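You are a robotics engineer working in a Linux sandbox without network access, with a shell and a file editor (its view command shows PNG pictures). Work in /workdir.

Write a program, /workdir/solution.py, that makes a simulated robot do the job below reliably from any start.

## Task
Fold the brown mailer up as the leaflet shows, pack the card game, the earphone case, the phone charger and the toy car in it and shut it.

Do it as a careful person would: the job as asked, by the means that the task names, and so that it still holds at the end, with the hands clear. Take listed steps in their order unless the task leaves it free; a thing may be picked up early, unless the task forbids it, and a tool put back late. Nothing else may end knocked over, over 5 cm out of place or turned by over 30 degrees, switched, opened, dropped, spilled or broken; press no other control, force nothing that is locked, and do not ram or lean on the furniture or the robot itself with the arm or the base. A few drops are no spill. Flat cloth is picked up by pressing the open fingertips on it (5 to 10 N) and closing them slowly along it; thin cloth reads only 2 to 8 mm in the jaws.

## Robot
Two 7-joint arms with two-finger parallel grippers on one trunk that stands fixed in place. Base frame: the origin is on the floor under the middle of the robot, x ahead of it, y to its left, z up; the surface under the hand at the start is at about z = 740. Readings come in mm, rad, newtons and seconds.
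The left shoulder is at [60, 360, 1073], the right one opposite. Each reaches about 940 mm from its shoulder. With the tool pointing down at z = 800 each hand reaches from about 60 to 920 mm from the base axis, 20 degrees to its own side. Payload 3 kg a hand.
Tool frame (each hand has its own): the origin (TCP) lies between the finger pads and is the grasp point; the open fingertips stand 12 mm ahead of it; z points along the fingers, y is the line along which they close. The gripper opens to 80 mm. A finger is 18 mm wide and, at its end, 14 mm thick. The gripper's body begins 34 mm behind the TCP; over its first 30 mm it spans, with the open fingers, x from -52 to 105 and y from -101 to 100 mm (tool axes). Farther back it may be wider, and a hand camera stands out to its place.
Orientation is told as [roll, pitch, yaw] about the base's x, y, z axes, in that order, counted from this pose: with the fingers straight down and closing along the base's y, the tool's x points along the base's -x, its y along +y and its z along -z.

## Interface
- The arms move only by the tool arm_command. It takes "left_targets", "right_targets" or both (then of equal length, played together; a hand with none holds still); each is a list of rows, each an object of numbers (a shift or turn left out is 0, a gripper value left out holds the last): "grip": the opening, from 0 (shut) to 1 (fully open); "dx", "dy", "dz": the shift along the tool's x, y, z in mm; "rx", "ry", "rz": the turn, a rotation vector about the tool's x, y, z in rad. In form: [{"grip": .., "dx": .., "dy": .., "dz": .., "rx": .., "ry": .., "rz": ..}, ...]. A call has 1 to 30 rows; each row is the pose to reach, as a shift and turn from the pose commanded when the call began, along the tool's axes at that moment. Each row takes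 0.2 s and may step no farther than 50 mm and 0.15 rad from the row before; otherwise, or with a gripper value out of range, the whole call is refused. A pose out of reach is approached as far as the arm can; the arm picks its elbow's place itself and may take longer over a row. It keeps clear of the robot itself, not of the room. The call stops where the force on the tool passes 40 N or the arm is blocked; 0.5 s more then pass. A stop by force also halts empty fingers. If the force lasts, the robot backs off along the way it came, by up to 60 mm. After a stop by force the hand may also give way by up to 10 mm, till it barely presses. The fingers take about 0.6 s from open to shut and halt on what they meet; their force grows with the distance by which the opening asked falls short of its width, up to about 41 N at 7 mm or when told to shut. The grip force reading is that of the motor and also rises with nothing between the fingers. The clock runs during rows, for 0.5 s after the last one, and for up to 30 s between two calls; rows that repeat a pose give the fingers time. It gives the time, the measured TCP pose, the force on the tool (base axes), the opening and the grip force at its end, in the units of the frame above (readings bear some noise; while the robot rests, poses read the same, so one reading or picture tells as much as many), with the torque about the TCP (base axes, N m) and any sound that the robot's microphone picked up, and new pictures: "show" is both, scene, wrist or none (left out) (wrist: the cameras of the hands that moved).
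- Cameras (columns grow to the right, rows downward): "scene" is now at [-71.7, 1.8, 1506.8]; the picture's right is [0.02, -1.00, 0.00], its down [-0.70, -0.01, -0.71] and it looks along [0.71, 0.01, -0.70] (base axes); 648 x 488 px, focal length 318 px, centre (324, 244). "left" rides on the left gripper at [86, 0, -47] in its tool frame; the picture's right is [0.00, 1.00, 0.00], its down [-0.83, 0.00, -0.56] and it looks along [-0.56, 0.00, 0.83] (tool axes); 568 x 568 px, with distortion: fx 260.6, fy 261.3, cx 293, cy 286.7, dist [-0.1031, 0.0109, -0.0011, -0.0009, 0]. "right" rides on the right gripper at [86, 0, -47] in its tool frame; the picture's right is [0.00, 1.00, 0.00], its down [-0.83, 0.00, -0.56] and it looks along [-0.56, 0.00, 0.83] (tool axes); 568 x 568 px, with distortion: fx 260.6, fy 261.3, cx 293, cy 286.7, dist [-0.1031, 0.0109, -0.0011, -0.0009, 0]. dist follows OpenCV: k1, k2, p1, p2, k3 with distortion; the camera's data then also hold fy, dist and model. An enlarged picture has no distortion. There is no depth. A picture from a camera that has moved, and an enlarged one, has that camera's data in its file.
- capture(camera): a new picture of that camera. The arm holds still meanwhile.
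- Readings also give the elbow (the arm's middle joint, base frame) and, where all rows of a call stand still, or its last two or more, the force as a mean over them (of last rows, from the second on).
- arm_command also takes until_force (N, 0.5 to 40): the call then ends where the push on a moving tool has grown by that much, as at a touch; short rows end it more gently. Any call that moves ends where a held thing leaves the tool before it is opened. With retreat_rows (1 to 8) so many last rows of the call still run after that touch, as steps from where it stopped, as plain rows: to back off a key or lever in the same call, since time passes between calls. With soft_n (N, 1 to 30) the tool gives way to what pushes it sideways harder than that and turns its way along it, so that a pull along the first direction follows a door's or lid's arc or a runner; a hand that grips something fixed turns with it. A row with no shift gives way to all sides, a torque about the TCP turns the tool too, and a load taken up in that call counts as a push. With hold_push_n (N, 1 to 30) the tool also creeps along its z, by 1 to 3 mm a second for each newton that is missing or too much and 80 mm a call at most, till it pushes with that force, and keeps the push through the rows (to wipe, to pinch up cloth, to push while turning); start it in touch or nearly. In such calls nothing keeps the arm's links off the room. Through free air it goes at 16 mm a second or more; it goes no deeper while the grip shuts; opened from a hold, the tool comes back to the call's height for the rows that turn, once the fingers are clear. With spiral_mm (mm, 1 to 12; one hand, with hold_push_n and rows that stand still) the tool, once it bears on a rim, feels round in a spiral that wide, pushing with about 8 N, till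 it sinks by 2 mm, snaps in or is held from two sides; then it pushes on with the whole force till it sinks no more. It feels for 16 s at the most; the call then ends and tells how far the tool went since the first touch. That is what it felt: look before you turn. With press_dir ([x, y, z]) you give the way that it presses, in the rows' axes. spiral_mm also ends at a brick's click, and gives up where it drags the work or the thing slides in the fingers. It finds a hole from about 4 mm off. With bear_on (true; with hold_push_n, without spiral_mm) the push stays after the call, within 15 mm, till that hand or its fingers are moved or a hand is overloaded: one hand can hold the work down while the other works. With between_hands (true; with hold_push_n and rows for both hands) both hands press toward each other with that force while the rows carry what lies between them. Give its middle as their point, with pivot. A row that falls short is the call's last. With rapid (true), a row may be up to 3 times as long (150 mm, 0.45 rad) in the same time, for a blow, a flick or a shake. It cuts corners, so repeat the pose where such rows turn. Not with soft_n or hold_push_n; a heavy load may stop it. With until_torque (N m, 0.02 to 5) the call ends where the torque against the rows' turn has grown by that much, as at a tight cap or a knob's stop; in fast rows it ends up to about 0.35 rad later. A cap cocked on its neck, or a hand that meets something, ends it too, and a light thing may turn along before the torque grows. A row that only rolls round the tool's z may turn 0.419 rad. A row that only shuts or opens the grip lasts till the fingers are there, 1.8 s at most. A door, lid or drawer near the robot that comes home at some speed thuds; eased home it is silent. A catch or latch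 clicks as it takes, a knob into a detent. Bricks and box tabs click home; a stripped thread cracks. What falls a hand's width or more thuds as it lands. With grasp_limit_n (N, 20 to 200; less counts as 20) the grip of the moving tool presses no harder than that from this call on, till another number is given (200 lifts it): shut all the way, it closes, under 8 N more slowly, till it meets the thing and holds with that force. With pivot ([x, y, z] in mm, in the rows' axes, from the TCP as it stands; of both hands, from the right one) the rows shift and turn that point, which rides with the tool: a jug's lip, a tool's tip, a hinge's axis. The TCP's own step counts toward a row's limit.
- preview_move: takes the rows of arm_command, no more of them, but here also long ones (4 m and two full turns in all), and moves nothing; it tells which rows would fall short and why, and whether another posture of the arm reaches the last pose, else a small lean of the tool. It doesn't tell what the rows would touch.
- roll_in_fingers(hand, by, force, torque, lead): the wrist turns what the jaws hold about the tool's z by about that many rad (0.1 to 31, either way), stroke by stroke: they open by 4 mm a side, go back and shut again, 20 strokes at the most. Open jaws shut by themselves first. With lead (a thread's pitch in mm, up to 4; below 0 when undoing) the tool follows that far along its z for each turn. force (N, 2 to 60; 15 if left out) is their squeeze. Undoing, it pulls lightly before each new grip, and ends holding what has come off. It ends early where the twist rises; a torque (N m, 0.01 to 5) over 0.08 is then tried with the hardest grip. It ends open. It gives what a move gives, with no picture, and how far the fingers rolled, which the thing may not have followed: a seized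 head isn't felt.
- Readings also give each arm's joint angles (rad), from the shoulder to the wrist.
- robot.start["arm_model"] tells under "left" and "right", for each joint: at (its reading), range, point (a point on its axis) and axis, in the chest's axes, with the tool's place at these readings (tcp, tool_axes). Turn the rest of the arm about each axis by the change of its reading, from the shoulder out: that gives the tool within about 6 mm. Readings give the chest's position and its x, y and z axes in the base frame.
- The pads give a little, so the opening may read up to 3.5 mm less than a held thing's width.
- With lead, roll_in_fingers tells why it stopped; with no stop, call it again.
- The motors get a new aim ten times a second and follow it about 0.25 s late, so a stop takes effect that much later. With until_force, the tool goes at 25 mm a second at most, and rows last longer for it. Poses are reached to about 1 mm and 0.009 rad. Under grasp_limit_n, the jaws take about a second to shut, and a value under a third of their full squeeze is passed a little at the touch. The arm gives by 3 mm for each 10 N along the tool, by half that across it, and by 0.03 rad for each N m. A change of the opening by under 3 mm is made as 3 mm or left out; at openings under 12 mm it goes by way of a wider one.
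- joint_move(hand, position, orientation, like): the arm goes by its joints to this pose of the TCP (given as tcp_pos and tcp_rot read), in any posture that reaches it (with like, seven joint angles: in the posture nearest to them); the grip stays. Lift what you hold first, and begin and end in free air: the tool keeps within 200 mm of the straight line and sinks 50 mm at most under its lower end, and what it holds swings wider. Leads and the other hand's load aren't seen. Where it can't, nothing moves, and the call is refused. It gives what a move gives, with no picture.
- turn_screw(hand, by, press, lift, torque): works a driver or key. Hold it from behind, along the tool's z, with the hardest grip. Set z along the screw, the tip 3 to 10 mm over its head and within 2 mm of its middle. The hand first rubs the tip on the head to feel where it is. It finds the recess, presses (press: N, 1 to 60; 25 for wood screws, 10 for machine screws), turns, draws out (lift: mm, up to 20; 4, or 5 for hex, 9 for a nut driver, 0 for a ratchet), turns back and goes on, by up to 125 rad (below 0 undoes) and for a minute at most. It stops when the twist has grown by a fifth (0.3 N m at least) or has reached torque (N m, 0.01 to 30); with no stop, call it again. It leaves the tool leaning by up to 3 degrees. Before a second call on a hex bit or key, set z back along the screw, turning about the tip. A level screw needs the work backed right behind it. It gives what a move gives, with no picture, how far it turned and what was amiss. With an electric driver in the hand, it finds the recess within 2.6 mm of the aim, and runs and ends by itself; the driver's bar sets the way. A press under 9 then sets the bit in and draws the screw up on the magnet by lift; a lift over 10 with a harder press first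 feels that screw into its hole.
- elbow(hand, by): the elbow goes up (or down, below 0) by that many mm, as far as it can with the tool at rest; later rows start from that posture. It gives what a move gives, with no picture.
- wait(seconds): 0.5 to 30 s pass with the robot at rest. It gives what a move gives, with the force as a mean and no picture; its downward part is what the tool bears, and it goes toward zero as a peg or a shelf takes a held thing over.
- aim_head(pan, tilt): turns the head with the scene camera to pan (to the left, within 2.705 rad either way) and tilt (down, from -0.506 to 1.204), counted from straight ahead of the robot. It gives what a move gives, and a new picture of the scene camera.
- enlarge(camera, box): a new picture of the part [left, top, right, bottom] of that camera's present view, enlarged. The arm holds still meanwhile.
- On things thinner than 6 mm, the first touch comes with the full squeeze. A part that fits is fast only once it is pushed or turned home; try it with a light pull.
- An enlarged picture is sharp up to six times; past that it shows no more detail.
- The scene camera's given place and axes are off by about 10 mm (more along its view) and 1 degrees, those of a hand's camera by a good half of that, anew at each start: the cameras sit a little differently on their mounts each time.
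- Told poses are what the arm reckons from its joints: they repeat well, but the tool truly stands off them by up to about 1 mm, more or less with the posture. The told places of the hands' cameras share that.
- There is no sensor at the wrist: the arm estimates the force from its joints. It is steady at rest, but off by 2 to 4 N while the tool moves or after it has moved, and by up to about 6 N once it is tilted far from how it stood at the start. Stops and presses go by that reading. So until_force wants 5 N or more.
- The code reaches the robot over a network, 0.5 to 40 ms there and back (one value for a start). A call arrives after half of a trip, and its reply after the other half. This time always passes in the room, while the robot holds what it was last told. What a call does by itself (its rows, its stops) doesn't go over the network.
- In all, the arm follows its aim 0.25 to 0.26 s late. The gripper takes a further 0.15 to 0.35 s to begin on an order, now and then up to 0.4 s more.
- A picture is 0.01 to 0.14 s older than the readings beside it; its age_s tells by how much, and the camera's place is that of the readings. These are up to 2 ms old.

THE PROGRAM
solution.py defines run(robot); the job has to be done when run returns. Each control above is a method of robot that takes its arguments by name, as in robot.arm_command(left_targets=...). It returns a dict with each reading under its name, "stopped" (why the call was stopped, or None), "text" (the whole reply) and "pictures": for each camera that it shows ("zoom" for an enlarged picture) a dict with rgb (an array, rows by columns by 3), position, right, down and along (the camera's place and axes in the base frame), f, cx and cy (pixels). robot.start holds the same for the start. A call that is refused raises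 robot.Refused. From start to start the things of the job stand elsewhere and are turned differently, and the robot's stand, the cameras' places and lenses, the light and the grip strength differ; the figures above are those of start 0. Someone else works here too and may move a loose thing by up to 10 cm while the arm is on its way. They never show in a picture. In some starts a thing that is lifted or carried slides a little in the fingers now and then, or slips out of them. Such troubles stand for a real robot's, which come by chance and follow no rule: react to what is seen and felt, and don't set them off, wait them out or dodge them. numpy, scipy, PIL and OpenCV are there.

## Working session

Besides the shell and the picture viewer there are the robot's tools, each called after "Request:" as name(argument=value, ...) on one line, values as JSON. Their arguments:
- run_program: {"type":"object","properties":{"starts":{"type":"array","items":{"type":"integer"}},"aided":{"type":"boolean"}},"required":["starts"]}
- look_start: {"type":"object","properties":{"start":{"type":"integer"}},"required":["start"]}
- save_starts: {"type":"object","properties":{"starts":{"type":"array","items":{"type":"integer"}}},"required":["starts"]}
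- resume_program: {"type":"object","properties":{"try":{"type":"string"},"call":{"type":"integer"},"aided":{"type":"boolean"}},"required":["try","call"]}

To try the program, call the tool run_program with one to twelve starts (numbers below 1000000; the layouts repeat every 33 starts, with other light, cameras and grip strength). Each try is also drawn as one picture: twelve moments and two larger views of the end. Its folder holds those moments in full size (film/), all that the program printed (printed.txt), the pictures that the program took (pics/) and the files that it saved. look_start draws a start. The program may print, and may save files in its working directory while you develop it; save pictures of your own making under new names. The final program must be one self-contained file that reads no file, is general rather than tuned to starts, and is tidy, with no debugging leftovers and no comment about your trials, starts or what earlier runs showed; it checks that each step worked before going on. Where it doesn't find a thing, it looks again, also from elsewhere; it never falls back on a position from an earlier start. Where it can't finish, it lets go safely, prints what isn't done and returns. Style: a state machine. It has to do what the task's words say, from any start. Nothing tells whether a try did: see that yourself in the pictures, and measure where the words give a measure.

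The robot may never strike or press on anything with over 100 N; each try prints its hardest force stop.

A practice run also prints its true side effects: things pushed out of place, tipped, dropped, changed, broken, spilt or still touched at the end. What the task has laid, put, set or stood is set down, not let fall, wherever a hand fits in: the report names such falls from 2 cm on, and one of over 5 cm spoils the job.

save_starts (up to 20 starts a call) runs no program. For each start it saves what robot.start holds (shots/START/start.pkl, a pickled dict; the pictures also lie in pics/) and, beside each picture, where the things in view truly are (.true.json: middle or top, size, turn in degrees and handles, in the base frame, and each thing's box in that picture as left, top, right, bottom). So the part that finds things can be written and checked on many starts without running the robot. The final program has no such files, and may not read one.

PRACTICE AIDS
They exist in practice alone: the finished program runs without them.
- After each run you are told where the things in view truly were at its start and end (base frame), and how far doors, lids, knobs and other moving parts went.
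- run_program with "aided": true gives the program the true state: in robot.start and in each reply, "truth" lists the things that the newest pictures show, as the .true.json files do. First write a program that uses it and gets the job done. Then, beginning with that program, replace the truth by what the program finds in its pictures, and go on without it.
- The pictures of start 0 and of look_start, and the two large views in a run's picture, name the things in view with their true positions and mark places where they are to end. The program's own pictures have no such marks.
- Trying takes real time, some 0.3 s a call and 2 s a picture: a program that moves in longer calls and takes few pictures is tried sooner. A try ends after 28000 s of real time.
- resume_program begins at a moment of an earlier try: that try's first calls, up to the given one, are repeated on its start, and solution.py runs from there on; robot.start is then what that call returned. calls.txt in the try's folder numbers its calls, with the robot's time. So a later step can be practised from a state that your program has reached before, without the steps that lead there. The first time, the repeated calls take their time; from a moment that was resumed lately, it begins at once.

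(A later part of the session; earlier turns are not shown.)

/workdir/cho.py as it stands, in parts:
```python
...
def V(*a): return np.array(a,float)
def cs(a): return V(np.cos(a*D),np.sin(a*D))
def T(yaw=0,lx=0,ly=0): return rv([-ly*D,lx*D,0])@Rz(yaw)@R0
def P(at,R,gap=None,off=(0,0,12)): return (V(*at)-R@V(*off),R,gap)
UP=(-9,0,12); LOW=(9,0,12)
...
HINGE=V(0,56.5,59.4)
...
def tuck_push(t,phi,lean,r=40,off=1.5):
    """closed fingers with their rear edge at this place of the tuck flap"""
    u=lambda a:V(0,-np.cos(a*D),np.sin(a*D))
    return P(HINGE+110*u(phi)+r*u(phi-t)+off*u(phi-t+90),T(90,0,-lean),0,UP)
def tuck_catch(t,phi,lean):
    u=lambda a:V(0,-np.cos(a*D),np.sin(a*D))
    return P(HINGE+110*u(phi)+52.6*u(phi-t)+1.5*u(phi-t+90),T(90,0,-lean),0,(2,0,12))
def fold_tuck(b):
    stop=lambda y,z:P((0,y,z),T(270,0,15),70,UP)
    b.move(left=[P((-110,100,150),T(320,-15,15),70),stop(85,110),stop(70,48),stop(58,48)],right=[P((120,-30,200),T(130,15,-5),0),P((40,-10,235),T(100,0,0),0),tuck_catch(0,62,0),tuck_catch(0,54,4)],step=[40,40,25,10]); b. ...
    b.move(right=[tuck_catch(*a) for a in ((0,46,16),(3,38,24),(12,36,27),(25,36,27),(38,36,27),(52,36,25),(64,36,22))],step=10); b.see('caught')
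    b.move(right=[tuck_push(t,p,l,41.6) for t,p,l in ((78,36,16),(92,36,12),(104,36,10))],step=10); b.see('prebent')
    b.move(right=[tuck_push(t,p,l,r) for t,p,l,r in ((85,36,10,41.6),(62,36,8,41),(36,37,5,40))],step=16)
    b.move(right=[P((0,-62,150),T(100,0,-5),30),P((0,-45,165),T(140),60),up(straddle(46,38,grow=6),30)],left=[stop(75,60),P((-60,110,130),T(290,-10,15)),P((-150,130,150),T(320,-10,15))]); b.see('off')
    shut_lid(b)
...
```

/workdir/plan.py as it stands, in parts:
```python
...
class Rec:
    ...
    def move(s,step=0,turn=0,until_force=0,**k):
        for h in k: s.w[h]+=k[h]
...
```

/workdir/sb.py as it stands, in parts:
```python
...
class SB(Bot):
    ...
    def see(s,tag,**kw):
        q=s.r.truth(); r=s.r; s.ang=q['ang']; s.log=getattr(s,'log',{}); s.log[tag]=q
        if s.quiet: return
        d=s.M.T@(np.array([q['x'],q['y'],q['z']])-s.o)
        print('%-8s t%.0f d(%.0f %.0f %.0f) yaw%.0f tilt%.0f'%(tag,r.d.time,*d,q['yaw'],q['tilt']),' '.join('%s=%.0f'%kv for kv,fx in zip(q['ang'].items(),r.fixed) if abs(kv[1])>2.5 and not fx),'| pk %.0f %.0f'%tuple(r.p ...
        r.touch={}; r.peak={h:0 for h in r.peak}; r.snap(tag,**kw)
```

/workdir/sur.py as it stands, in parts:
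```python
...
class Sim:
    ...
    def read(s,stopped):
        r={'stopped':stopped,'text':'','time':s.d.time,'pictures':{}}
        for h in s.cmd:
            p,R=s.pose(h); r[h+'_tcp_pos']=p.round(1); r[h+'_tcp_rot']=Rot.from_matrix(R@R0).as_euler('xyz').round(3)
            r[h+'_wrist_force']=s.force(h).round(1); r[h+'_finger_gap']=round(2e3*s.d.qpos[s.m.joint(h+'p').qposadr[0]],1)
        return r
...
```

```bash
cd /workdir && cat sur.py && cat sb.py && cat t5.py && cat mk.sh && cat exp/e22.py && cat exp/e20.py
```

```text
"""Own MuJoCo stand-in: hinged blank + two compliant floating hands, same calls as the robot."""
import numpy as np, mujoco, cv2, pickle
from scipy.spatial.transform import Rotation as Rot
D=np.pi/180
R0=np.diag([-1.,1,-1])
def mir(P,sx=1,sy=1): return [(x*sx,y*sy) for x,y in P]
def box(x0,x1,y0,y1): return [(x0,y0),(x1,y0),(x1,y1),(x0,y1)]
EAR=[(90,61.5),(143,61.5),(143,97),(118,111),(90,113)]
WING=[(82,117),(96,121),(110,131),(122,146),(131,165),(131,201),(82,218)]
TUCK=[(-77,224.4),(77,224.4),(77,257),(71,271),(57,277),(-57,277),(-71,271),(-77,257)]
# name: parent, polygon, pivot, axis, hinge length
PAN={'F':('base',box(-90,90,-114.5,-56.5),(0,-56.5),(-1,0),180),'B':('base',box(-90,90,56.5,114.4),(0,56.5),(1,0),180),
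     'lid':('B',box(-82,82,114.4,224.4),(0,114.4),(1,0),164),'tuck':('lid',TUCK,(0,224.4),(1,0),154)}
for n,s in (('L',-1),('R',1)):
    PAN[n+'Fe']=('F',mir(EAR,s,-1),(90*s,-86),(0,-s),54); PAN[n+'Be']=('B',mir(EAR,s,1),(90*s,86),(0,-s),54)
    PAN[n+'o']=('base',mir(box(93.3,151.3,-57.5,57.5),s),(93.3*s,0),(0,-s),113)
    PAN[n+'t']=(n+'o',mir(box(151.3,158.3,-54.5,54.5),s),(151.3*s,0),(0,-s),110)
    PAN[n+'i']=(n+'t',mir([(158.3,-54.3),(214.2,-51),(214.2,51),(158.3,54.3)],s),(158.3*s,0),(0,-s),110)
    PAN[n+'w']=('lid',mir(WING,s),(82*s,167),(0,-s),101)
ITEMS={'card game':((45,68,17),.06,'.1 .6 .2'),'earphone case':((58,44,20),.05,'.15 .15 .15'),'phone charger':((64,36,20),.05,'.95 .95 .95'),'toy car':((70,30,19),.04,'.8 .1 .1')}
def f(a): return ' '.join('%.6g'%v for v in np.ravel(a))
def xml(P):
    A=[]; t=1.4
    def panel(n):
        poly=box(-93,93,-56.5,56.5) if n=='base' else PAN[n][1]
        A.append(f'<mesh name="{n}" vertex="{f([(x/1e3,y/1e3,z/1e3) for x,y in poly for z in (-t,t)])}"/>')
        pp=np.array(poly)/1e3; lo,hi=pp.min(0),pp.max(0)
        isbox=len(poly)==4 and n[1:]!='i'
        g=f'type="box" pos="{f([*(lo+hi)/2,0])}" size="{f([*(hi-lo)/2,t/1e3])}"' if isbox else f'type="mesh" mesh="{n}"'
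        s=f'<geom name="{n}" {g} density="{P["dens"]}" friction="{P["mu"]}" rgba=".8 .6 .35 1"/>'
        if n!='base':
            _,_,pv,ax,L=PAN[n]; k=P['k']*L/180/(15*D)
            s+=f'<joint name="{n}" pos="{f([pv[0]/1e3,pv[1]/1e3,0])}" axis="{f([*ax,0])}" stiffness="{k}" damping="{k*.008}" frictionloss="{k*15*D*P["band"]}" armature="2e-5" range="{P["neg"]} 179" solreffriction=".004 1" solimpfriction=".999 .9999 .001" solreflimit=".004 1"/>'
        return s+''.join(f'<body name="{c}">{panel(c)}</body>' for c in PAN if PAN[c][0]==n)
    x,y,w=P['pose']
    B=f'<body name="base" pos="{x/1e3} {y/1e3} .7415" euler="0 0 {w}"><freejoint/>{panel("base")}</body>'
    for sg,nm in ((1,'p'),(-1,'m')):
        A.append(f'<mesh name="fu{nm}" vertex="{f([(x*w_/1e3,sg*y/1e3,z/1e3) for x in (-1,1) for y,z,w_ in ((2,-6,9),(14,-6,9),(26,-26,10.5),(26,-34,10.5),(11,-34,10.5),(11,-26,10.5))])}"/>')
    A.append(f'<mesh name="palm" vertex="{f([(x*a/1e3,y*b/1e3,z/1e3) for x in (-1,1) for y in (-1,1) for a,b,z in ((13,94,-34),(20,101,-45),(22,100,-90),(20,90,-110))])}"/>')
    E=''; ACT=''
    for h in ('left','right'):
        fing=''
        for sg,nm in ((1,'p'),(-1,'m')):
            fing+=f'''<body name="{h}{nm}" gravcomp="1"><joint name="{h}{nm}" type="slide" axis="0 {sg} 0" range="0 .04" damping="60" armature=".5"/>
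            <geom name="{h}.pad{nm}" type="box" pos="0 {sg*.004} .003" size=".0092 .004 .0092" mass=".01" friction="{P['mup']}" rgba=".15 .15 .15 1"/>
            <geom name="{h}.tip{nm}" type="box" pos="0 {sg*.011} .003" size=".009 .003 .009" mass=".01" friction="{P['muf']}"/>
            <geom name="{h}.fing{nm}" type="mesh" mesh="fu{nm}" mass=".01" friction="{P['muf']}"/></body>'''
        B+=f'''<body name="{h}T" mocap="true"/><body name="{h}" gravcomp="1"><freejoint name="{h}"/><inertial pos="0 0 0" mass="2" diaginertia=".022 .022 .022"/>
        <geom name="{h}.palm" type="mesh" mesh="palm" friction="{P['muf']}"/><geom name="{h}.flange" type="cylinder" pos="0 0 -.1" size=".032 .012"/>
        <geom name="{h}.wrist" type="cylinder" pos="0 0 -.19" size=".046 .078"/><geom name="{h}.box" type="box" pos="-.042 0 -.065" size=".011 .016 .02" rgba=".2 .2 .2 1"/>
        <geom name="{h}.cam" type="box" pos=".095 0 -.065" euler="0 -34 0" size=".013 .021 .013" rgba=".2 .2 .2 1"/><geom name="{h}.stalk" type="capsule" fromto=".03 0 -.095 .085 0 -.072" size=".005" rgba=".2 .2 .2 1"/>
        <geom name="{h}.pilot" type="capsule" fromto="-.03 -.03 -.135 -.065 -.065 -.128" size=".018"/>{fing}</body>'''
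        E+=f'<weld body1="{h}T" body2="{h}" solref="-700 -60" solimp=".5 .5 .001"/><joint joint1="{h}p" joint2="{h}m" solref=".004 1" solimp=".99 .99 .001"/>'
        ACT+=f'<position name="{h}" joint="{h}p" kp="40000" forcerange="-{2*P["grip"]} {2*P["grip"]}"/>'
    for n in 'LR':
        for j in 'oti': E+=f'<joint name="{n}{j}" joint1="{n}{j}" polycoef="1.5708 0 0 0 0" active="false" solref=".004 1" solimp=".99 .99 .001"/>'
    for n,(sz,m,c) in ITEMS.items():
        if n in P['items']:
            x,y,z,w=P['items'][n]
            B+=f'<body name="{n}" pos="{x/1e3} {y/1e3} {z/1e3}" euler="0 0 {w}"><freejoint/><geom name="{n}" type="box" size="{f(np.array(sz)/2e3)}" mass="{m}" friction=".6" rgba="{c} 1"/></body>'
    e=P['edge']/1e3
    return f'''<mujoco><option timestep=".001" integrator="implicitfast" cone="elliptic" impratio="10" noslip_iterations="{P['noslip']}"/>
    <default><geom solref=".004 1" solimp=".98 .999 .0005" rgba=".9 .9 .9 1" friction=".5"/></default><asset>{''.join(A)}</asset>
    <worldbody><geom name="table" type="box" pos="{e+.4} .3 .725" size=".4 .8 .015" friction="{P['mu']}" rgba=".5 .56 .56 1"/>{B}</worldbody><equality>{E}</equality><actuator>{ACT}</actuator></mujoco>'''
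DEF=dict(pose=(600,150,0),edge=420,k=.175,band=.143,keep=.556,mu=.55,muf=1.1,mup=.6,dens=180,neg=-179,grip=41,items={},noslip=2,creep=12)
class Sim:
    class Refused(Exception): pass
    def __init__(s,**kw):
        s.P=dict(DEF,**kw); s.m=m=mujoco.MjModel.from_xml_string(xml(s.P)); s.d=d=mujoco.MjData(m)
        s.adr=np.array([m.joint(n).qposadr[0] for n in PAN]); s.cmd={}; s.aim={}; s.g={}
        for h,y in (('left',300),('right',-250)):
            s.cmd[h]=(np.array([560.,y,1050]),R0.copy()); s.aim[h]=[s.cmd[h][0].copy(),Rot.from_matrix(R0)]; s.g[h]=80
            a=m.joint(h).qposadr[0]; d.qpos[a:a+3]=s.cmd[h][0]/1e3; d.qpos[a+3:a+7]=np.roll(s.aim[h][1].as_quat(),1)
            for k in 'pm': d.qpos[m.joint(h+k).qposadr[0]]=.04
        s.rest=np.zeros(len(PAN)); s.span=s.rest+15; s.fixed=s.rest>1
        s.frames=[]; s.every=0; s.view=dict(az=-60,el=25,dist=520); s.touch={}; s.peak={h:0 for h in s.cmd}; s.latched=set(); s.track=[]
        if s.P.get('erect'): s.erect(**s.P['erect'])
        s.tick(s.cmd,10); s.start=s.read(None)
    def place(s,h,p,R):
        s.cmd[h]=(p.copy(),R.copy()); s.aim[h]=[p.copy(),Rot.from_matrix(R)]; a=s.m.joint(h).qposadr[0]
        s.d.qpos[a:a+3]=p/1e3; s.d.qpos[a+3:a+7]=np.roll(s.aim[h][1].as_quat(),1); s.tick(s.cmd,1)
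    def setang(s,**a):
        for n,v in a.items():
            j=s.m.joint(n).qposadr[0]; s.d.qpos[j]=v*D; s.m.qpos_spring[j]=v*D; i=list(PAN).index(n); s.rest[i]=v; s.span[i]=max(15,abs(v)*1.3)
    def erect(s,lid=-21,**kw):
        fx=[n for n in PAN if n not in ('lid','tuck','Lw','Rw')]; s.setang(lid=lid,**{n:90 for n in fx},**kw)
        for n in fx: s.fixed[list(PAN).index(n)]=True; s.m.joint(n).stiffness[:]=8; s.m.joint(n).damping[:]=.05
        for k in 'LR':
            s.latched.add(k)
            for j in 'oti': s.d.eq_active[s.m.equality(k+j).id]=1
    def ang(s): return {n:s.d.qpos[a]/D for n,a in zip(PAN,s.adr)}
    def pose(s,n='base'):
        b=s.d.body(n); R=b.xmat.reshape(3,3); return b.xpos*1e3,R
    def force(s,h):
        F=np.zeros(3); c6=np.zeros(6); m,d=s.m,s.d; root=m.body(h).id
        for i in range(d.ncon):
            c=d.contact[i]; r1,r2=m.body_rootid[m.geom_bodyid[c.geom1]],m.body_rootid[m.geom_bodyid[c.geom2]]
            if (r1==root)==(r2==root): continue
            mujoco.mj_contactForce(m,d,i,c6); v=c.frame.reshape(3,3).T@c6[:3]; F+=v if r2==root else -v
            a,b=m.geom(c.geom1).name,m.geom(c.geom2).name
            if r2==root: a,b=b,a
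            if a.split('.')[1][:3] not in ('pad','tip','fin') or '.' in b or b=='table' or getattr(s,'all',0): s.touch[a+'>'+b]=max(s.touch.get(a+'>'+b,0),c6[0])
        return F
    def tick(s,goal,n=1,sense=False):
        m,d=s.m,s.d
        for _ in range(n):
            for i,h in enumerate(('left','right')):
                a=s.aim[h]; a[0]+=(goal[h][0]-a[0])*.1
                if _==0 or True: a[1]=a[1]*Rot.from_rotvec((a[1].inv()*Rot.from_matrix(goal[h][1])).as_rotvec()*.1)
                d.mocap_pos[i]=a[0]/1e3; d.mocap_quat[i]=np.roll(a[1].as_quat(),1)
                d.ctrl[i]+=np.clip((s.g[h]-(7 if s.g[h]==0 else 0))/2e3-d.ctrl[i],-.0007,.0007) if d.time>0 else .04
            mujoco.mj_step(m,d,10)
            th=d.qpos[s.adr]/D; c=s.rest
            f=lambda t:np.minimum(t-33,np.maximum(.482*t-8.4,0))
            c=np.maximum(c,np.where(c>=0,np.maximum(.482*th-8.4,f(th)),f(th))); c=np.minimum(c,np.where(c<=0,np.minimum(.482*th+8.4,-f(-th)),-f(-th)))
            c=c+np.where(th>120,np.maximum(0,.482*th-8.4+s.P['creep']-c),0)*.01/4
            s.span=np.maximum(s.span,abs(th-c)); s.rest=c
            m.qpos_spring[s.adr]=np.where(s.fixed,90,th-15*(th-c)/s.span)*D
            A=dict(zip(PAN,th))
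            for k in 'LR':
                if k not in s.latched and A[k+'o']>84 and A[k+'o']+A[k+'t']+A[k+'i']>265:
                    s.latched.add(k)
                    for j in 'oti': d.eq_active[m.equality(k+j).id]=1
            if s.every and round(d.time*100)%round(s.every*100)==0: s.snap('%.1f'%d.time)
    def read(s,stopped):
        r={'stopped':stopped,'text':'','time':s.d.time,'pictures':{}}
        for h in s.cmd:
            p,R=s.pose(h); r[h+'_tcp_pos']=p.round(1); r[h+'_tcp_rot']=Rot.from_matrix(R@R0).as_euler('xyz').round(3)
            r[h+'_wrist_force']=s.force(h).round(1); r[h+'_finger_gap']=round(2e3*s.d.qpos[s.m.joint(h+'p').qposadr[0]],1)
        return r
    def arm_command(s,left_targets=None,right_targets=None,until_force=None,show=None,grasp_limit_n=None,**kw):
        rows={h:t for h,t in (('left',left_targets),('right',right_targets)) if t}; n=len(next(iter(rows.values())))
        assert n<=30; base=dict(s.cmd); stopped=None; F0={h:s.force(h) for h in rows}
        if grasp_limit_n:
            for h in rows: s.m.actuator_forcerange[s.m.actuator(h).id]=np.array([-2,2])*min(grasp_limit_n,s.P['grip'])
        for k in range(n):
            prev=dict(s.cmd); new=dict(s.cmd); sub=4
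            for h in rows:
                w=rows[h][k]; p,R=base[h]
                new[h]=(p+R@[w.get(a,0) for a in ('dx','dy','dz')],R@Rot.from_rotvec([w.get(a,0) for a in ('rx','ry','rz')]).as_matrix())
                dist=np.linalg.norm(new[h][0]-prev[h][0])
                assert dist<=50.01 and Rot.from_matrix(prev[h][1].T@new[h][1]).magnitude()<=.1501,(h,k)
                if 'grip' in w:
                    if dist<.01: sub=max(sub,int(abs(w['grip']*80-s.g[h])/7)+2)
                    s.g[h]=w['grip']*80
                if until_force: sub=max(sub,int(dist/25/.05))
            s.track.append((s.d.time,new))
            for j in range(1,sub+1):
                for u in range(5):
                    fr=(j-1+(u+1)/5)/sub
                    if u in (0,2): s.cmd={h:(prev[h][0]+(new[h][0]-prev[h][0])*fr,prev[h][1]@Rot.from_rotvec(Rot.from_matrix(prev[h][1].T@new[h][1]).as_rotvec()*fr).as_matrix()) for h in new}
                    s.tick(s.cmd)
                for h in s.cmd:
                    F=s.force(h); s.peak[h]=max(s.peak[h],np.linalg.norm(F))
                    if np.linalg.norm(F)>40: stopped='force'
                    if until_force and h in rows and (F0[h]-F)@(new[h][0]-prev[h][0])>until_force*max(1e-6,np.linalg.norm(new[h][0]-prev[h][0])): stopped='touch'
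                if stopped: break
            if stopped:
                s.cmd={h:(s.pose(h)[0].copy(),s.pose(h)[1].copy()) if h in rows else s.cmd[h] for h in s.cmd}; break
            s.cmd=new
        s.tick(s.cmd,50); return s.read(stopped)
    def wait(s,seconds): s.tick(s.cmd,int(seconds*100)); return s.read(None)
    def image(s,az,el,dist,at=(0,30,50),size=(400,300),fov=.42):
        p,R=s.pose(); w=np.arctan2(R[1,0],R[0,0]); M=Rot.from_euler('z',w).as_matrix()
        c=(np.array([p[0],p[1],740])+M@np.array(at,float))/1e3; u=M@[np.cos(el*D)*np.cos(az*D),np.cos(el*D)*np.sin(az*D),np.sin(el*D)]
        o=c+u*dist*3/1e3; rt=np.cross([0,0,1],u); rt/=np.linalg.norm(rt); up=np.cross(u,rt); W,H=size
        X,Y=np.meshgrid(np.linspace(-1,1,W)*fov/3,np.linspace(1,-1,H)*fov/3*H/W)
        v=X[...,None]*rt+Y[...,None]*up-u; gid=np.full((H,W),-1); ds=np.full((H,W),1e9); nm=np.zeros((H,W,3))
        for g,(pts,eq) in enumerate(s.hulls()):
            Rg=s.d.geom_xmat[g].reshape(3,3); q=pts@Rg.T+s.d.geom_xpos[g]-o; z=-q@u
            cx=(q@rt/z/(fov/3)+1)/2*W; cy=H/2-q@up/z/(fov/3)*W/2
            sl=(slice(max(0,int(cy.min())-1),max(0,int(cy.max())+2)),slice(max(0,int(cx.min())-1),max(0,int(cx.max())+2))) if g else (slice(None),slice(None))
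            vv=v[sl]
            if not vv.size: continue
            N=eq[:,:3]@Rg.T; den=vv@N.T; t=-(N@(o-s.d.geom_xpos[g])+eq[:,3])/np.where(abs(den)<1e-12,1e-12,den)
            tin=np.where(den<0,t,-1e9); k=tin.argmax(-1); tin=tin.max(-1); ok=(tin<np.where(den>0,t,1e9).min(-1))&(tin<ds[sl])
            ds[sl][ok]=tin[ok]; gid[sl][ok]=g; nm[sl][ok]=N[k[ok]]
        gid=gid.ravel()
        L=u*.6+up*.7+rt*.3; sh=.45+.55*np.abs(nm.reshape(-1,3)@(L/np.linalg.norm(L)))
        im=np.where(gid[:,None]>=0,s.m.geom_rgba[gid][:,:3]*sh[:,None],.25).reshape(H,W,3); g=gid.reshape(H,W)
        im[:-1,:-1][(g[:-1,:-1]!=g[1:,:-1])|(g[:-1,:-1]!=g[:-1,1:])]*=.45
        return np.ascontiguousarray((im[...,::-1]*255).astype(np.uint8))
    def hulls(s):
        if not hasattr(s,'H'):
            from scipy.spatial import ConvexHull
            s.H=[]; m=s.m; A=np.linspace(0,2*np.pi,12,endpoint=False)
                z=m.geom_size[g]; t=m.geom_type[g]
                if t==7: i=m.geom_dataid[g]; P=m.mesh_vert[m.mesh_vertadr[i]:m.mesh_vertadr[i]+m.mesh_vertnum[i]].astype(float)
                elif t==6: P=np.array([[a,b,c] for a in (-1,1) for b in (-1,1) for c in (-1,1)])*z
                else: P=np.array([[z[0]*np.cos(a),z[0]*np.sin(a),c*(z[1]+(z[0]*.7 if t==3 else 0))] for a in A for c in (-1,1)])
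                s.H.append((P,np.unique(ConvexHull(P).equations.round(6),axis=0)))
        return s.H
    def snap(s,tag='',**kw):
        im=s.image(**dict(s.view,**kw)); cv2.putText(im,str(tag),(3,14),0,.45,(0,255,255)); s.frames.append(im)
    def film(s,cols=4,out='/workdir/pics/m.png'):
        fr=s.frames+[s.frames[0]*0]*(-len(s.frames)%cols)
        cv2.imwrite(out,np.vstack([np.hstack(fr[i:i+cols]) for i in range(0,len(fr),cols)]))
    def state(s): return pickle.dumps((s.d.qpos.copy(),s.d.qvel.copy(),s.d.ctrl.copy(),s.d.time,s.m.qpos_spring.copy(),s.d.eq_active.copy(),s.cmd,s.aim,s.g,s.latched,s.rest,s.span))
    def restore(s,b):
        s.d.qpos[:],s.d.qvel[:],s.d.ctrl[:],s.d.time,s.m.qpos_spring[:],s.d.eq_active[:],s.cmd,s.aim,s.g,s.latched,s.rest,s.span=pickle.loads(b)
        s.tick(s.cmd,1); s.start=s.read(None)
    def truth(s):
        p,R=s.pose(); a=s.ang()
        return dict(x=p[0],y=p[1],z=p[2],yaw=np.arctan2(R[1,0],R[0,0])/D,tilt=np.arccos(min(1,R[2,2]))/D,ang=a)
"""Bot for the stand-in"""
import time,sys; from sur import *; from lib import Bot,rpy2R,logR
import numpy as np
class SB(Bot):
    quiet=False; err=np.zeros(3)
    def move(s,step=40,turn=.13,**kw):
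        ways={h:[(s.o+s.M@w[0],s.M@w[1],w[2]) for w in kw.pop(h)] for h in ('left','right') if h in kw}
        n=max(map(len,ways.values()))
        ways={h:w+[w[-1]]*(n-len(w)) for h,w in ways.items()}
        r=s.run(ways,step=step,turn=turn,say=False,**kw)
        if r['stopped']=='force': s.stops+=1; s.quiet or print('   STOP')
        return r
    def dense(s,h,way,step,turn):
        st=np.resize(step,len(way)) if np.ndim(step) else [step]*len(way); p,R=s.p[h],s.R[h]; cnt=[]
        for w,t in zip(way,st):
            cnt.append(int(max(np.ceil(np.linalg.norm(w[0]-p)/t-1e-6),np.ceil(np.linalg.norm(logR(R.T@w[1]))/turn-1e-6),1))); p,R=w[0],w[1]
        return cnt
    stops=0
    def locate(s):
        q=s.r.truth(); s.frame(q['x']+s.err[0],q['y']+s.err[1],q['yaw']+s.err[2]); s.ang=q['ang']
    def see(s,tag,**kw):
        q=s.r.truth(); r=s.r; s.ang=q['ang']; s.log=getattr(s,'log',{}); s.log[tag]=q
        if s.quiet: return
        d=s.M.T@(np.array([q['x'],q['y'],q['z']])-s.o)
        print('%-8s t%.0f d(%.0f %.0f %.0f) yaw%.0f tilt%.0f'%(tag,r.d.time,*d,q['yaw'],q['tilt']),' '.join('%s=%.0f'%kv for kv,fx in zip(q['ang'].items(),r.fixed) if abs(kv[1])>2.5 and not fx),'| pk %.0f %.0f'%tuple(r.peak.values()),*['%s:%.0f'%(k.replace('left','L').replace('right','R'),v) for k,v in r.touch.items()],*(() if r.fixed.any() else r.latched))
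        r.touch={}; r.peak={h:0 for h in r.peak}; r.snap(tag,**kw)
from sb import *; from cho import *
def make(x=560,y=120,w=-90,**kw):
    at=lambda a,z,k:(*(V(x,y,0)+Rz(w)@V(a,0,0))[:2],740+z,w+k)
    it={'earphone case':at(-33,13.1,90),'card game':at(-33,31.7,0),'phone charger':at(33,13.1,90),'toy car':at(33,32.7,90)}
    kw.setdefault('erect',dict(lid=-21,Lw=3))
    s=Sim(pose=(x,y,w),items=it,**kw); b=SB(s); b.locate(); s.view=dict(az=-25,el=18,dist=480,at=(0,10,100)); return s,b
if __name__=='__main__':
    s,b=make()
    b.move(left=[M(-1,(220,60,180),180,30,10,50)],right=[M(1,(220,60,180),180,30,10,50)])
    fold_wings(b); fold_tuck(b); b.wait(2); b.see('end'); s.film(5)
#!/bin/sh
cd /workdir; cat lib.py cho.py exp/$1.py > solution.py; date
def main(b,robot):
    b.frame(560,120,-90); s=-1; b.joints=1
    print(list(robot.start.keys()))
    b.was(left=side_pose(s,strip_point(90,100,44),22,60,0),right=holder(s,90,0,0,68))
    close_side(b,-1)
    b.move(left=[M(-1,(130,-50,120),40,20,0,36)]); leave(b,-1,68); b.move(right=[M(1,(170,-70,120),170,22,0,0)]); b.see('swap'); b.locate()
    g=take(b,1,58); b.see('take'); fold_ears(b,1,8); fold_side(b,1,g); leave(b,1,58)
    b.move(left=[M(-1,(170,-70,120),170,22,0,36)],right=[M(1,(170,-70,120),170,22,0,36)]); b.see('end')
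def main(b,robot):
    b.frame(454,151,0); b.joints=1
    fold_back(b); b.locate()
    b.move(left=[P((-100,260,110),T(300,0,20))],right=[P((60,-130,100),T(150,10,0),36)])
    g=take(b,-1,68); b.see('take'); carry(b,'right',g,560,120,-90); b.see('carry')
    b.move(left=[M(-1,(260,60,120),150,20,0,0)]); b.locate()
    fold_ears(b,-1); fold_side(b,-1,g)
    b.move(left=[M(-1,(130,-50,120),40,20,0,36)]); leave(b,-1,68); b.move(right=[M(1,(170,-70,120),170,22,0,0)]); b.see('swap'); b.locate()
    g=take(b,1,58); b.see('take'); fold_ears(b,1,8); fold_side(b,1,g); leave(b,1,58)
    b.move(left=[M(-1,(170,-70,120),170,22,0,36)],right=[M(1,(170,-70,120),170,22,0,36)]); b.see('end')
```

```bash
cd /workdir && ls runs && cat runs/033_start3/calls.txt | tail -20 && tail -30 runs/033_start3/printed.txt && ls runs/033_start3 runs/033_start3/pics | head -60 && cat ik.py && cat plan.py
```

```text
002_start0
003_start0
004_start1
005_start1
006_start1
007_start1
008_start1
009_start1
010_start1
011_start1
012_start1
013_start3
014_start3
015_start3
016_start3
017_start3
018_start3
019_start3
020_start3
021_start3
022_start3
023_start3
024_start3
025_start3
026_start3
027_start3
028_start3
029_start3
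030_start3
031_start3
032_start3
033_start3
98 163.2 s arm_command
99 163.2 s enlarge
100 165.5 s arm_command
101 165.5 s enlarge
102 167.5 s arm_command
103 167.5 s enlarge
104 171.2 s arm_command
105 171.3 s enlarge
106 173.0 s arm_command
107 176.8 s arm_command
108 176.8 s enlarge
109 178.7 s arm_command
110 182.7 s arm_command
111 182.7 s enlarge
112 184.6 s arm_command
113 185.6 s arm_command
114 185.6 s enlarge
115 187.7 s arm_command
116 190.7 s arm_command
117 190.7 s enlarge
under t=160 l[-63. -55.  44.] F[-3.  1. -0.] g3 r[222.  -8.  10.] F[ 2. -1.  1.] g0
     l q[ 0.5  0.4 -0.2  2.4  1.3  0.6 -2.5] el[ 238.  280. 1335.] r q[ 0.1  0.6  0.4  2.2  1.   0.1 -0.6] el[ 299. -294. 1286.]
  TRUTH  ([562.0, 122.0, 752.0], -90.0, 6) Lo=90 Lt=81 Li=98 Ro=1 Rt=1 Ri=1 F=90 B=91 LFe=90 LBe=90
up t=163 l[-58. -55.  41.] F[-2.  1. -0.] g3 r[122.  -7.  83.] F[ 1. -1.  1.] g55
     l q[ 0.6  0.4 -0.2  2.4  1.2  0.5 -2.3] el[ 234.  268. 1334.] r q[ 0.4  0.5  0.3  2.2  0.9  0.2 -0.2] el[ 257. -257. 1312.]
  TRUTH  ([563.0, 121.0, 742.0], -89.0, 0) Lo=90 Lt=81 Li=98 Ro=90 Rt=8 Ri=7 F=90 LFe=90 RFe=90 RBe=90
over t=166 l[-58. -55.  41.] F[-1.  1.  0.] g3 r[73. -7. 47.] F[-0. -1.  3.] g59
     l q[ 0.6  0.4 -0.2  2.4  1.2  0.5 -2.3] el[ 234.  268. 1334.] r q[ 0.6  0.6  0.2  2.   0.8  0.2 -0. ] el[ 265. -213. 1280.]
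  TRUTH  ([563.0, 120.0, 742.0], -90.0, 0) Lo=90 Lt=81 Li=98 Ro=90 Rt=87 Ri=10 F=90 LFe=90 RFe=90 RBe=90
   OFF right 10.0 0.118
   TXT ['right hand out of reach, approached as far as the arm can: row 7 (row 7: the arm would meet the other arm; short by 3.0 mm and 0.052 rad)']
clamp t=168 l[-58. -55.  41.] F[-1.  0.  0.] g3 r[83. -7. 28.] F[-1. -1.  3.] g31
     l q[ 0.6  0.4 -0.2  2.4  1.2  0.5 -2.3] el[ 234.  268. 1334.] r q[ 1.2  0.8 -0.5  1.9  0.3  0.6  0.6] el[ 200. -124. 1250.]
  TRUTH  ([562.0, 120.0, 742.0], -90.0, 0) Lo=90 Lt=81 Li=98 Ro=89 Rt=98 Ri=54 F=90 LFe=90 RFe=89 RBe=90
push t=171 l[-46. -57.  40.] F[25.  2. -1.] g3 r[104. -29.  24.] F[-18.  -8.  26.] g33
     l q[ 0.6  0.4 -0.2  2.4  1.2  0.5 -2.3] el[ 234.  264. 1332.] r q[ 1.   0.7 -0.3  2.   0.4  0.5  0.4] el[ 224. -160. 1272.]
  TRUTH  ([557.0, 106.0, 741.0], -92.0, 0) Lo=90 Lt=81 Li=98 Ro=89 Rt=96 Ri=64 F=90 LFe=90 RFe=89 RBe=90
push t=177 l[-48. -56.  40.] F[20.  2. -1.] g3 r[109. -29.  19.] F[-18.  -3.  15.] g33
     l q[ 0.6  0.4 -0.2  2.4  1.2  0.5 -2.3] el[ 234.  265. 1332.] r q[ 1.   0.7 -0.3  2.   0.4  0.5  0.4] el[ 224. -157. 1270.]
  TRUTH  ([561.0, 110.0, 741.0], -91.0, 0) Lo=90 Lt=81 Li=98 Ro=90 Rt=70 Ri=106 F=90 LFe=90 RFe=90 RBe=90
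   TXT ['heard: click, click']
push t=183 l[-48. -56.  40.] F[22.  3. -0.] g3 r[112. -29.  19.] F[-20.  -3.  14.] g33
     l q[ 0.6  0.4 -0.2  2.4  1.2  0.5 -2.3] el[ 234.  265. 1332.] r q[ 1.   0.7 -0.3  2.   0.4  0.5  0.4] el[ 223. -158. 1271.]
  TRUTH  ([561.0, 109.0, 741.0], -90.0, 0) Lo=90 Lt=81 Li=98 Ro=90 Rt=81 Ri=99 F=90 LFe=90 RFe=90 RBe=90
done t=186 l[-57. -55.  41.] F[-1.  2. -1.] g3 r[ 91. -20.  99.] F[-1. -1. -1.] g30
     l q[ 0.6  0.4 -0.2  2.4  1.2  0.5 -2.3] el[ 234.  268. 1334.] r q[ 1.1  0.6 -0.4  1.9  0.3  0.7  0.5] el[ 200. -173. 1301.]
  TRUTH  ([563.0, 119.0, 742.0], -90.0, 0) Lo=90 Lt=81 Li=98 Ro=90 Rt=82 Ri=97 F=90 LFe=90 RFe=90 LBe=90
end t=191 l[-170.  -69.  121.] F[-1.  1.  2.] g36 r[170. -70. 119.] F[-1. -0. -0.] g36
     l q[ 0.5  0.1 -0.4  2.6  0.8  0.6 -2. ] el[ 164.  340. 1382.] r q[ 0.5  0.2  0.1  2.4  0.8  0.4 -1.5] el[ 194. -280. 1360.]
  TRUTH  ([562.0, 119.0, 741.0], -90.0, 0) Lo=90 Lt=81 Li=98 Ro=90 Rt=82 Ri=97 LFe=90 RFe=90 Lw=4 Rw=-0
runs/033_start3:
calls.txt
film
film.png
pics
printed.txt
solution.py

runs/033_start3/pics:
086_zoom.json
086_zoom.png
088_scene.json
088_scene.png
089_zoom.json
089_zoom.png
091_zoom.json
091_zoom.png
095_zoom.json
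095_zoom.png
099_zoom.json
099_zoom.png
100_zoom.json
100_zoom.png
103_zoom.json
103_zoom.png
106_zoom.json
106_zoom.png
110_zoom.json
110_zoom.png
113_zoom.json
113_zoom.png
115_zoom.json
115_zoom.png
117_zoom.json
117_zoom.png
120_zoom.json
120_zoom.png
124_zoom.json
124_zoom.png
126_zoom.json
126_zoom.png
128_zoom.json
128_zoom.png
131_zoom.json
131_zoom.png
134_zoom.json
134_zoom.png
138_zoom.json
138_zoom.png
141_zoom.json
141_zoom.png
144_zoom.json
144_zoom.png
import numpy as np,pickle
from scipy.spatial.transform import Rotation as Rot
AM=pickle.load(open('/workdir/shots/0/start.pkl','rb'))['arm_model']
CH=np.array([0,0,1073.])
def rot(ax,a):
    a=np.asarray(a,float); return Rot.from_rotvec(a.reshape(-1,1)*ax).as_matrix().reshape(a.shape+(3,3))
class Arm:
    def __init__(s,h):
        m=AM[h]; at=np.array(m['at']); s.lim=np.array(m['range']); P=np.array(m['point']); A=np.array(m['axis']); A/=np.linalg.norm(A,axis=1)[:,None]
        tcp=np.array(m['tcp']); Rt=np.array(m['tool_axes']).T
        for i in range(7):
            R=rot(A[i],-at[i]); c=P[i].copy()
            P[i+1:]=(P[i+1:]-c)@R.T+c; A[i+1:]=A[i+1:]@R.T; tcp=R@(tcp-c)+c; Rt=R@Rt
        s.P=P+CH; s.A=A; s.tcp=tcp+CH; u,_,v=np.linalg.svd(Rt); s.Rt=u@v
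    def fk(s,q):
        R=np.eye(3); t=np.zeros(3); pts=[]; axs=[]
        for i in range(7):
            pts.append(R@s.P[i]+t); axs.append(R@s.A[i]); Ri=rot(s.A[i],q[i]); t=t+R@(s.P[i]-Ri@s.P[i]); R=R@Ri
        return R@s.tcp+t,R@s.Rt,np.array(pts),np.array(axs)
    def jac(s,q):
        p,R,pts,ax=s.fk(q); return p,R,np.vstack([np.cross(ax,p-pts).T/300,ax.T]),pts
    def track(s,q,p,R,it=6,home=None,gain=.0):
        for _ in range(it):
            p0,R0,J,pts=s.jac(q); e=np.r_[(p-p0)/300,Rot.from_matrix(R@R0.T).as_rotvec()]
            if np.abs(e).max()<3e-4 and _>0: break
            mar=np.minimum(q-s.lim[:,0],s.lim[:,1]-q); w=np.clip(mar/.35,.02,1)
            Jw=J*w; Ji=w[:,None]*(Jw.T@np.linalg.inv(Jw@Jw.T+1e-4*np.eye(6)))
            push=np.where(q-s.lim[:,0]<s.lim[:,1]-q,1,-1)*np.clip(1-mar/.4,0,1)*.1
            if home is not None: push=push+gain*(home-q)
            dq=Ji@e+(np.eye(7)-np.linalg.pinv(J)@J)@push; dq*=min(1,.25/np.abs(dq).max()) if np.abs(dq).max()>0 else 1
            q=np.clip(q+dq,s.lim[:,0],s.lim[:,1])
        p0,R0,pts,_=s.fk(q); return q,np.linalg.norm(p-p0),Rot.from_matrix(R@R0.T).magnitude(),pts
    def solve(s,p,R,n=72):
        """all postures, sampled over joint 7: rows q, and elbow points"""
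        q7=np.linspace(*s.lim[6],n); A,P=s.A,s.P; S=P[0]; W0=P[4]
        G=R@s.Rt.T; t=p-G@s.tcp; R7=rot(A[6],-q7); R6=G@R7
        W=(R7@(W0-P[6])+P[6])@G.T+t; d=np.linalg.norm(W-S,axis=1)
        a=S-P[3]; b=W0-P[3]; la,lb=np.linalg.norm(a),np.linalg.norm(b); c=(la*la+lb*lb-d*d)/(2*la*lb); ok=abs(c)<1
        a0=np.arctan2(np.cross(b,a)@A[3],a@b)%(2*np.pi); q4=a0-np.arccos(np.clip(c,-1,1))
        R4=rot(A[3],q4); v=np.einsum('nji,j->ni',R4,a)-b; v/=np.linalg.norm(v,axis=1)[:,None]
        u=np.einsum('nji,nj->ni',R6,S-W)/d[:,None]
        al=v@A[4]; be=u@A[5]; g2=1-al*al-be*be; ok&=g2>0; out=[]
        ang=lambda ax,x,y:np.arctan2(np.cross(x,y)@ax,(x*y).sum(1)-(x@ax)*(y@ax))
        for sg in (1,-1):
            z=al[:,None]*A[4]+be[:,None]*A[5]+sg*np.sqrt(np.clip(g2,0,1))[:,None]*np.cross(A[4],A[5])
            q6=ang(A[5],u,z); q5=ang(A[4],z,v); q6=(q6+1.5)%(2*np.pi)-1.5
            R3=R6@rot(A[5],-q6)@rot(A[4],-q5)@R4.transpose(0,2,1)
            z3=R3@A[2]; E=S+R3@(P[3]-S)
            for s2 in (1,-1):
                q2=s2*np.arccos(np.clip(z3@A[2],-1,1)); R2=rot(A[1],q2); q1=ang(A[0],R2@A[2],z3)
                q3=ang(A[2],np.tile(A[1],(n,1)),(R2.transpose(0,2,1)@rot(A[0],-q1)@R3)@A[1])
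                out.append(np.c_[q1,q2,q3,q4,q5,q6,q7,E][ok])
        out=np.vstack(out); return out[:,:7],out[:,7:]
    def margin(s,p,R):
        q,E=s.solve(p,R)
        if not len(q): return -1,None
        m=np.minimum(q-s.lim[:,0],s.lim[:,1]-q); m[:,3]=np.minimum(q[:,3]-.62,m[:,3]*2); m=m.min(1)
        side=np.sign(s.P[0,1]); nat=(abs(q[:,4])<1.9)&(abs(q[:,2])<1.9)&(E[:,2]>1060)&(side*E[:,1]>100)
        m=np.where(nat,m,-.9); k=m.argmax(); return m[k],q[k]
ARM={h:Arm(h) for h in ('left','right')}
if __name__=='__main__':
    np.set_printoptions(precision=2,suppress=True,linewidth=200)
    for h,a in ARM.items():
        print(a.P,a.A,a.tcp,a.Rt); q=np.array([.5,.4,-.2,2.4,1.2,.5,-2.3]); p,R,pts,_=a.fk(q); print(p,pts[3])
        Q,E=a.solve(p,R); k=np.abs(Q-q).sum(1).argmin(); print(Q[k],E[k],a.fk(Q[k])[0],a.margin(p,R))
import json,sys; from cho import *; from ik import *
import cho
EDGE=[563,440,413,420,420,443,463,523,477,497,477,427,423,483,410,443,437,437,380,410]
LAY=[]
for s in range(20):
    th={}
    for cam in ('left','right','scene'):
        for t in json.load(open(f'/workdir/shots/{s}/pics/000_{cam}.true.json'))['things']: th[t['name']]=t
    it=[th[n] for n in ('card game','earphone case','phone charger','toy car')]
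    LAY.append(dict(edge=EDGE[s],tray=np.mean([t['centre'][:2] for t in it],0),tyaw=it[0]['yaw']+2,items=it,m=(*th['brown mailer']['centre'][:2],th['brown mailer']['yaw'])))
def tray_dist(L,pts):
    q=np.abs((pts[...,:2]-L['tray'])@Rz(L['tyaw'])[:2,:2])-[90,112.5]
    return np.linalg.norm(np.maximum(q,0),axis=-1)+np.minimum(q.max(-1),0)
class Rec:
    def __init__(s): s.w={'left':[],'right':[]}; s.heard=[1]
    def move(s,step=0,turn=0,until_force=0,**k):
        for h in k: s.w[h]+=k[h]
    def see(s,*a,**k): pass
    wait=locate=see
    def here(s,h,g=None): return s.w[h][-1][:2]+(g,)
def rec(f):
    r=Rec(); f(r); return r.w
HP=np.array([(x,y,z) for x in (-21,21) for y,z in ((94,-34),(101,-45),(100,-90),(-94,-34),(-101,-45),(-100,-90),(50,-34),(-50,-34))]+[(x,y,12) for x in (-9,9) for y in (-14,14)]+[(x,y,z) for x,z in ((90,-47),(113,-60)) for y in (-21,21)]+[(-53,y,-45) for y in (-16,16)],float)
def low_points(w,zmax=32):
    P=np.vstack([p+HP@R.T for h in w for p,R,g in w[h]]); return P[P[:,2]<zmax]
def thin(ws,d=18,a=.2):
    out=[]
    for p,R,g in ws:
        if all(np.linalg.norm(p-p2)>d or np.arccos(min(1,(np.trace(R@R2.T)-1)/2))>a for p2,R2 in out): out.append((p,R))
    return out
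def reach(w,x,y,yaw,full=False):
    Mw=Rz(yaw); res={}
    for h in w:
        if w[h]:
            m=[ARM[h].margin(V(x,y,740)+Mw@p,Mw@R)[0] for p,R in thin(w[h],40,.3)]; res[h]=min(m)
            if full: print(h,np.round(m,1))
    return res
def side(s,x):
    def f(b): g=take(b,s,x); fold_ears(b,s); fold_side(b,s,g)
    return f
PH={'F':rec(fold_front),'B':rec(fold_back),'take':rec(lambda b:take(b,-1,68)),'L':rec(side(-1,68)),'R':rec(side(1,58)),'W':rec(fold_wings),'T':rec(fold_tuck)}
if __name__=='__main__':
    for i,L in enumerate(LAY):
        yy=np.arange(-100,520,10); out=[]
        for ph,x,yaw,extra in (('F',L['edge']+36,2,[(218,58),(218,-58),(143,-115),(90,-115)]),('B',L['edge']+36,2,[]),('L',L['edge']+65,-90,[(218,58),(218,-58),(218,0),(143,-60),(143,60)]),('R',L['edge']+65,-90,[]),('R',L['edge']+90,-120,[(218,58),(218,-58),(218,0)]),('R',L['edge']+110,-135,[(218,58),(218,-58),(218,0)]),('W',L['edge']+65,-90,[(95,58),(95,-58)])):
            P=np.vstack([low_points(PH[ph])[:,:2]]+[np.array(extra).reshape(-1,2)])@Rz(yaw)[:2,:2].T
            bad=[y for y in yy if tray_dist(L,P+[x,y]).min()<12]; y=max(bad)+10 if bad else -100
            y=max(y,40); r=reach(PH[ph],x,y,yaw); out.append(f"{ph}{yaw} y={y} "+'/'.join('%.1f'%v for v in r.values()))
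        print(i,L['edge'],L['tray'].round(),' | '.join(out))
```

View /workdir/start0/pics/000_scene.png

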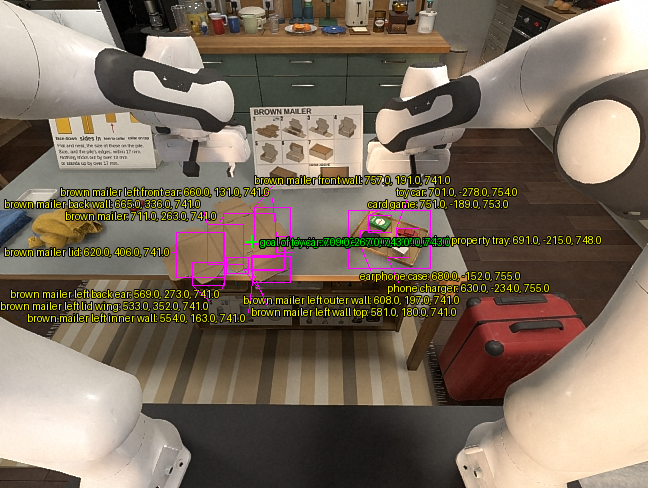

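```bash
cd /workdir && python - <<'EOF'
import re
s=open('cho.py').read()
i=s.index("def fold_tuck(b):")
s=s[:i]+'''def on_lid(phi,l=62,x=-40,lean=40,d=0):
    c,n=cs(phi)
    return P(HINGE+V(x,-l*c+(1.5+d)*n,l*n+(1.5+d)*c),T(270,0,lean),0,LOW)
def aside(p,x): return (p[0]+V(x,0,0),p[1],p[2])
def fold_tuck(b):
    stop=lambda y,z,g=70:P((0,y,z),T(270,0,15),g,UP)
    b.move(left=[P((-110,100,150),T(320,-15,15),70),stop(85,110),stop(70,48),stop(58,48)],right=[P((120,-30,200),T(130,15,-5),0),P((40,-10,235),T(100,0,0),0),tuck_catch(0,62,0),tuck_catch(0,54,4)],step=[40,40,25,10]); b.see('stop')
    b.move(right=[tuck_catch(*a) for a in ((0,46,16),(3,38,24),(12,36,27),(25,36,27),(38,36,27),(52,36,25),(64,36,22))],step=10); b.see('caught')
    b.move(right=[tuck_push(t,p,l,41.6) for t,p,l in ((78,36,16),(92,36,12),(104,36,10))],step=10); b.see('prebent')
    w=lambda t,p,l=20,r=33:aside(tuck_push(t,p,l,r),20)
    b.move(right=[tuck_push(t,p,l,r) for t,p,l,r in ((85,36,10,41.6),(62,36,8,41),(40,38,8,40))]+[w(30,42,10,36)],step=16)
    b.move(left=[stop(75,55),stop(70,90,0),on_lid(38,d=28),on_lid(38,d=8),on_lid(36)],step=[12,30,25,12,5]); b.see('held')
    b.move(right=[w(t,38,l) for t,l in ((45,12),(60,16),(75,18),(90,20),(105,20),(120,20))],step=8); b.see('wrapped')
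    b.move(left=[on_lid(p-2) for p in (33,28,23,18)],right=[w(t,p,20,r) for t,p,r in ((119,33,32),(117,28,30),(114,23,28),(110,18,26))],step=6); b.see('entered')
    b.move(right=[w(70,18,20,26),P((30,-100,130),T(90,0,-20),0)],step=15)
    b.move(left=[on_lid(p-2) for p in (12,6,0)]+[on_lid(0,d=-4)],step=5); b.see('pressed')
    b.move(left=[on_lid(0,d=10),on_lid(0,d=60)],step=[8,30]); b.see('shut')
'''
open('cho.py','w').write(s)
EOF
time python t5.py
```

```text
at wings t5 d(-0 -0 1) yaw-90 tilt0 lid=-21 Lw=3 | pk 0 0
prebent  t9 d(-0 0 2) yaw-90 tilt0 lid=-18 Lw=46 Rw=46 | pk 4 4
behind   t13 d(-0 -0 2) yaw-90 tilt0 lid=-14 Lw=20 Rw=20 | pk 3 3
squeezed t15 d(-0 -1 1) yaw-90 tilt0 lid=8 Lw=94 Rw=94 | pk 4 4
lowered  t18 d(-0 -0 1) yaw-90 tilt0 lid=53 Lw=94 Rw=94 | pk 11 11 R.box>tuck:1 L.box>tuck:1
wings    t20 d(-0 -0 1) yaw-90 tilt0 lid=54 Lw=88 Rw=88 | pk 5 5 L.box>tuck:1 R.box>tuck:1
stop     t25 d(-0 -0 1) yaw-90 tilt0 lid=54 Lw=88 Rw=88 | pk 0 0
caught   t29 d(-0 1 1) yaw-90 tilt0 lid=59 tuck=51 Lw=88 Rw=88 | pk 3 9
prebent  t30 d(-0 1 2) yaw-90 tilt0 lid=59 tuck=97 Lw=88 Rw=88 | pk 4 6
held     t35 d(-0 1 1) yaw-90 tilt0 lid=58 tuck=47 Lw=88 Rw=88 | pk 3 4
wrapped  t38 d(-1 17 1) yaw-88 tilt0 lid=61 tuck=81 Lw=88 Rw=88 | pk 0 6
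entered  t40 d(-1 17 1) yaw-88 tilt0 lid=76 tuck=66 Lw=88 Rw=88 | pk 3 6
pressed  t44 d(-1 17 1) yaw-88 tilt0 lid=87 tuck=32 Lw=88 Rw=88 | pk 17 2
shut     t45 d(-1 17 1) yaw-88 tilt0 lid=87 tuck=32 Lw=88 Rw=88 | pk 18 0
end      t47 d(-1 17 1) yaw-88 tilt0 lid=87 tuck=32 Lw=88 Rw=88 | pk 0 0
real	0m18.501s
user	0m18.447s
sys	0m0.104s
```

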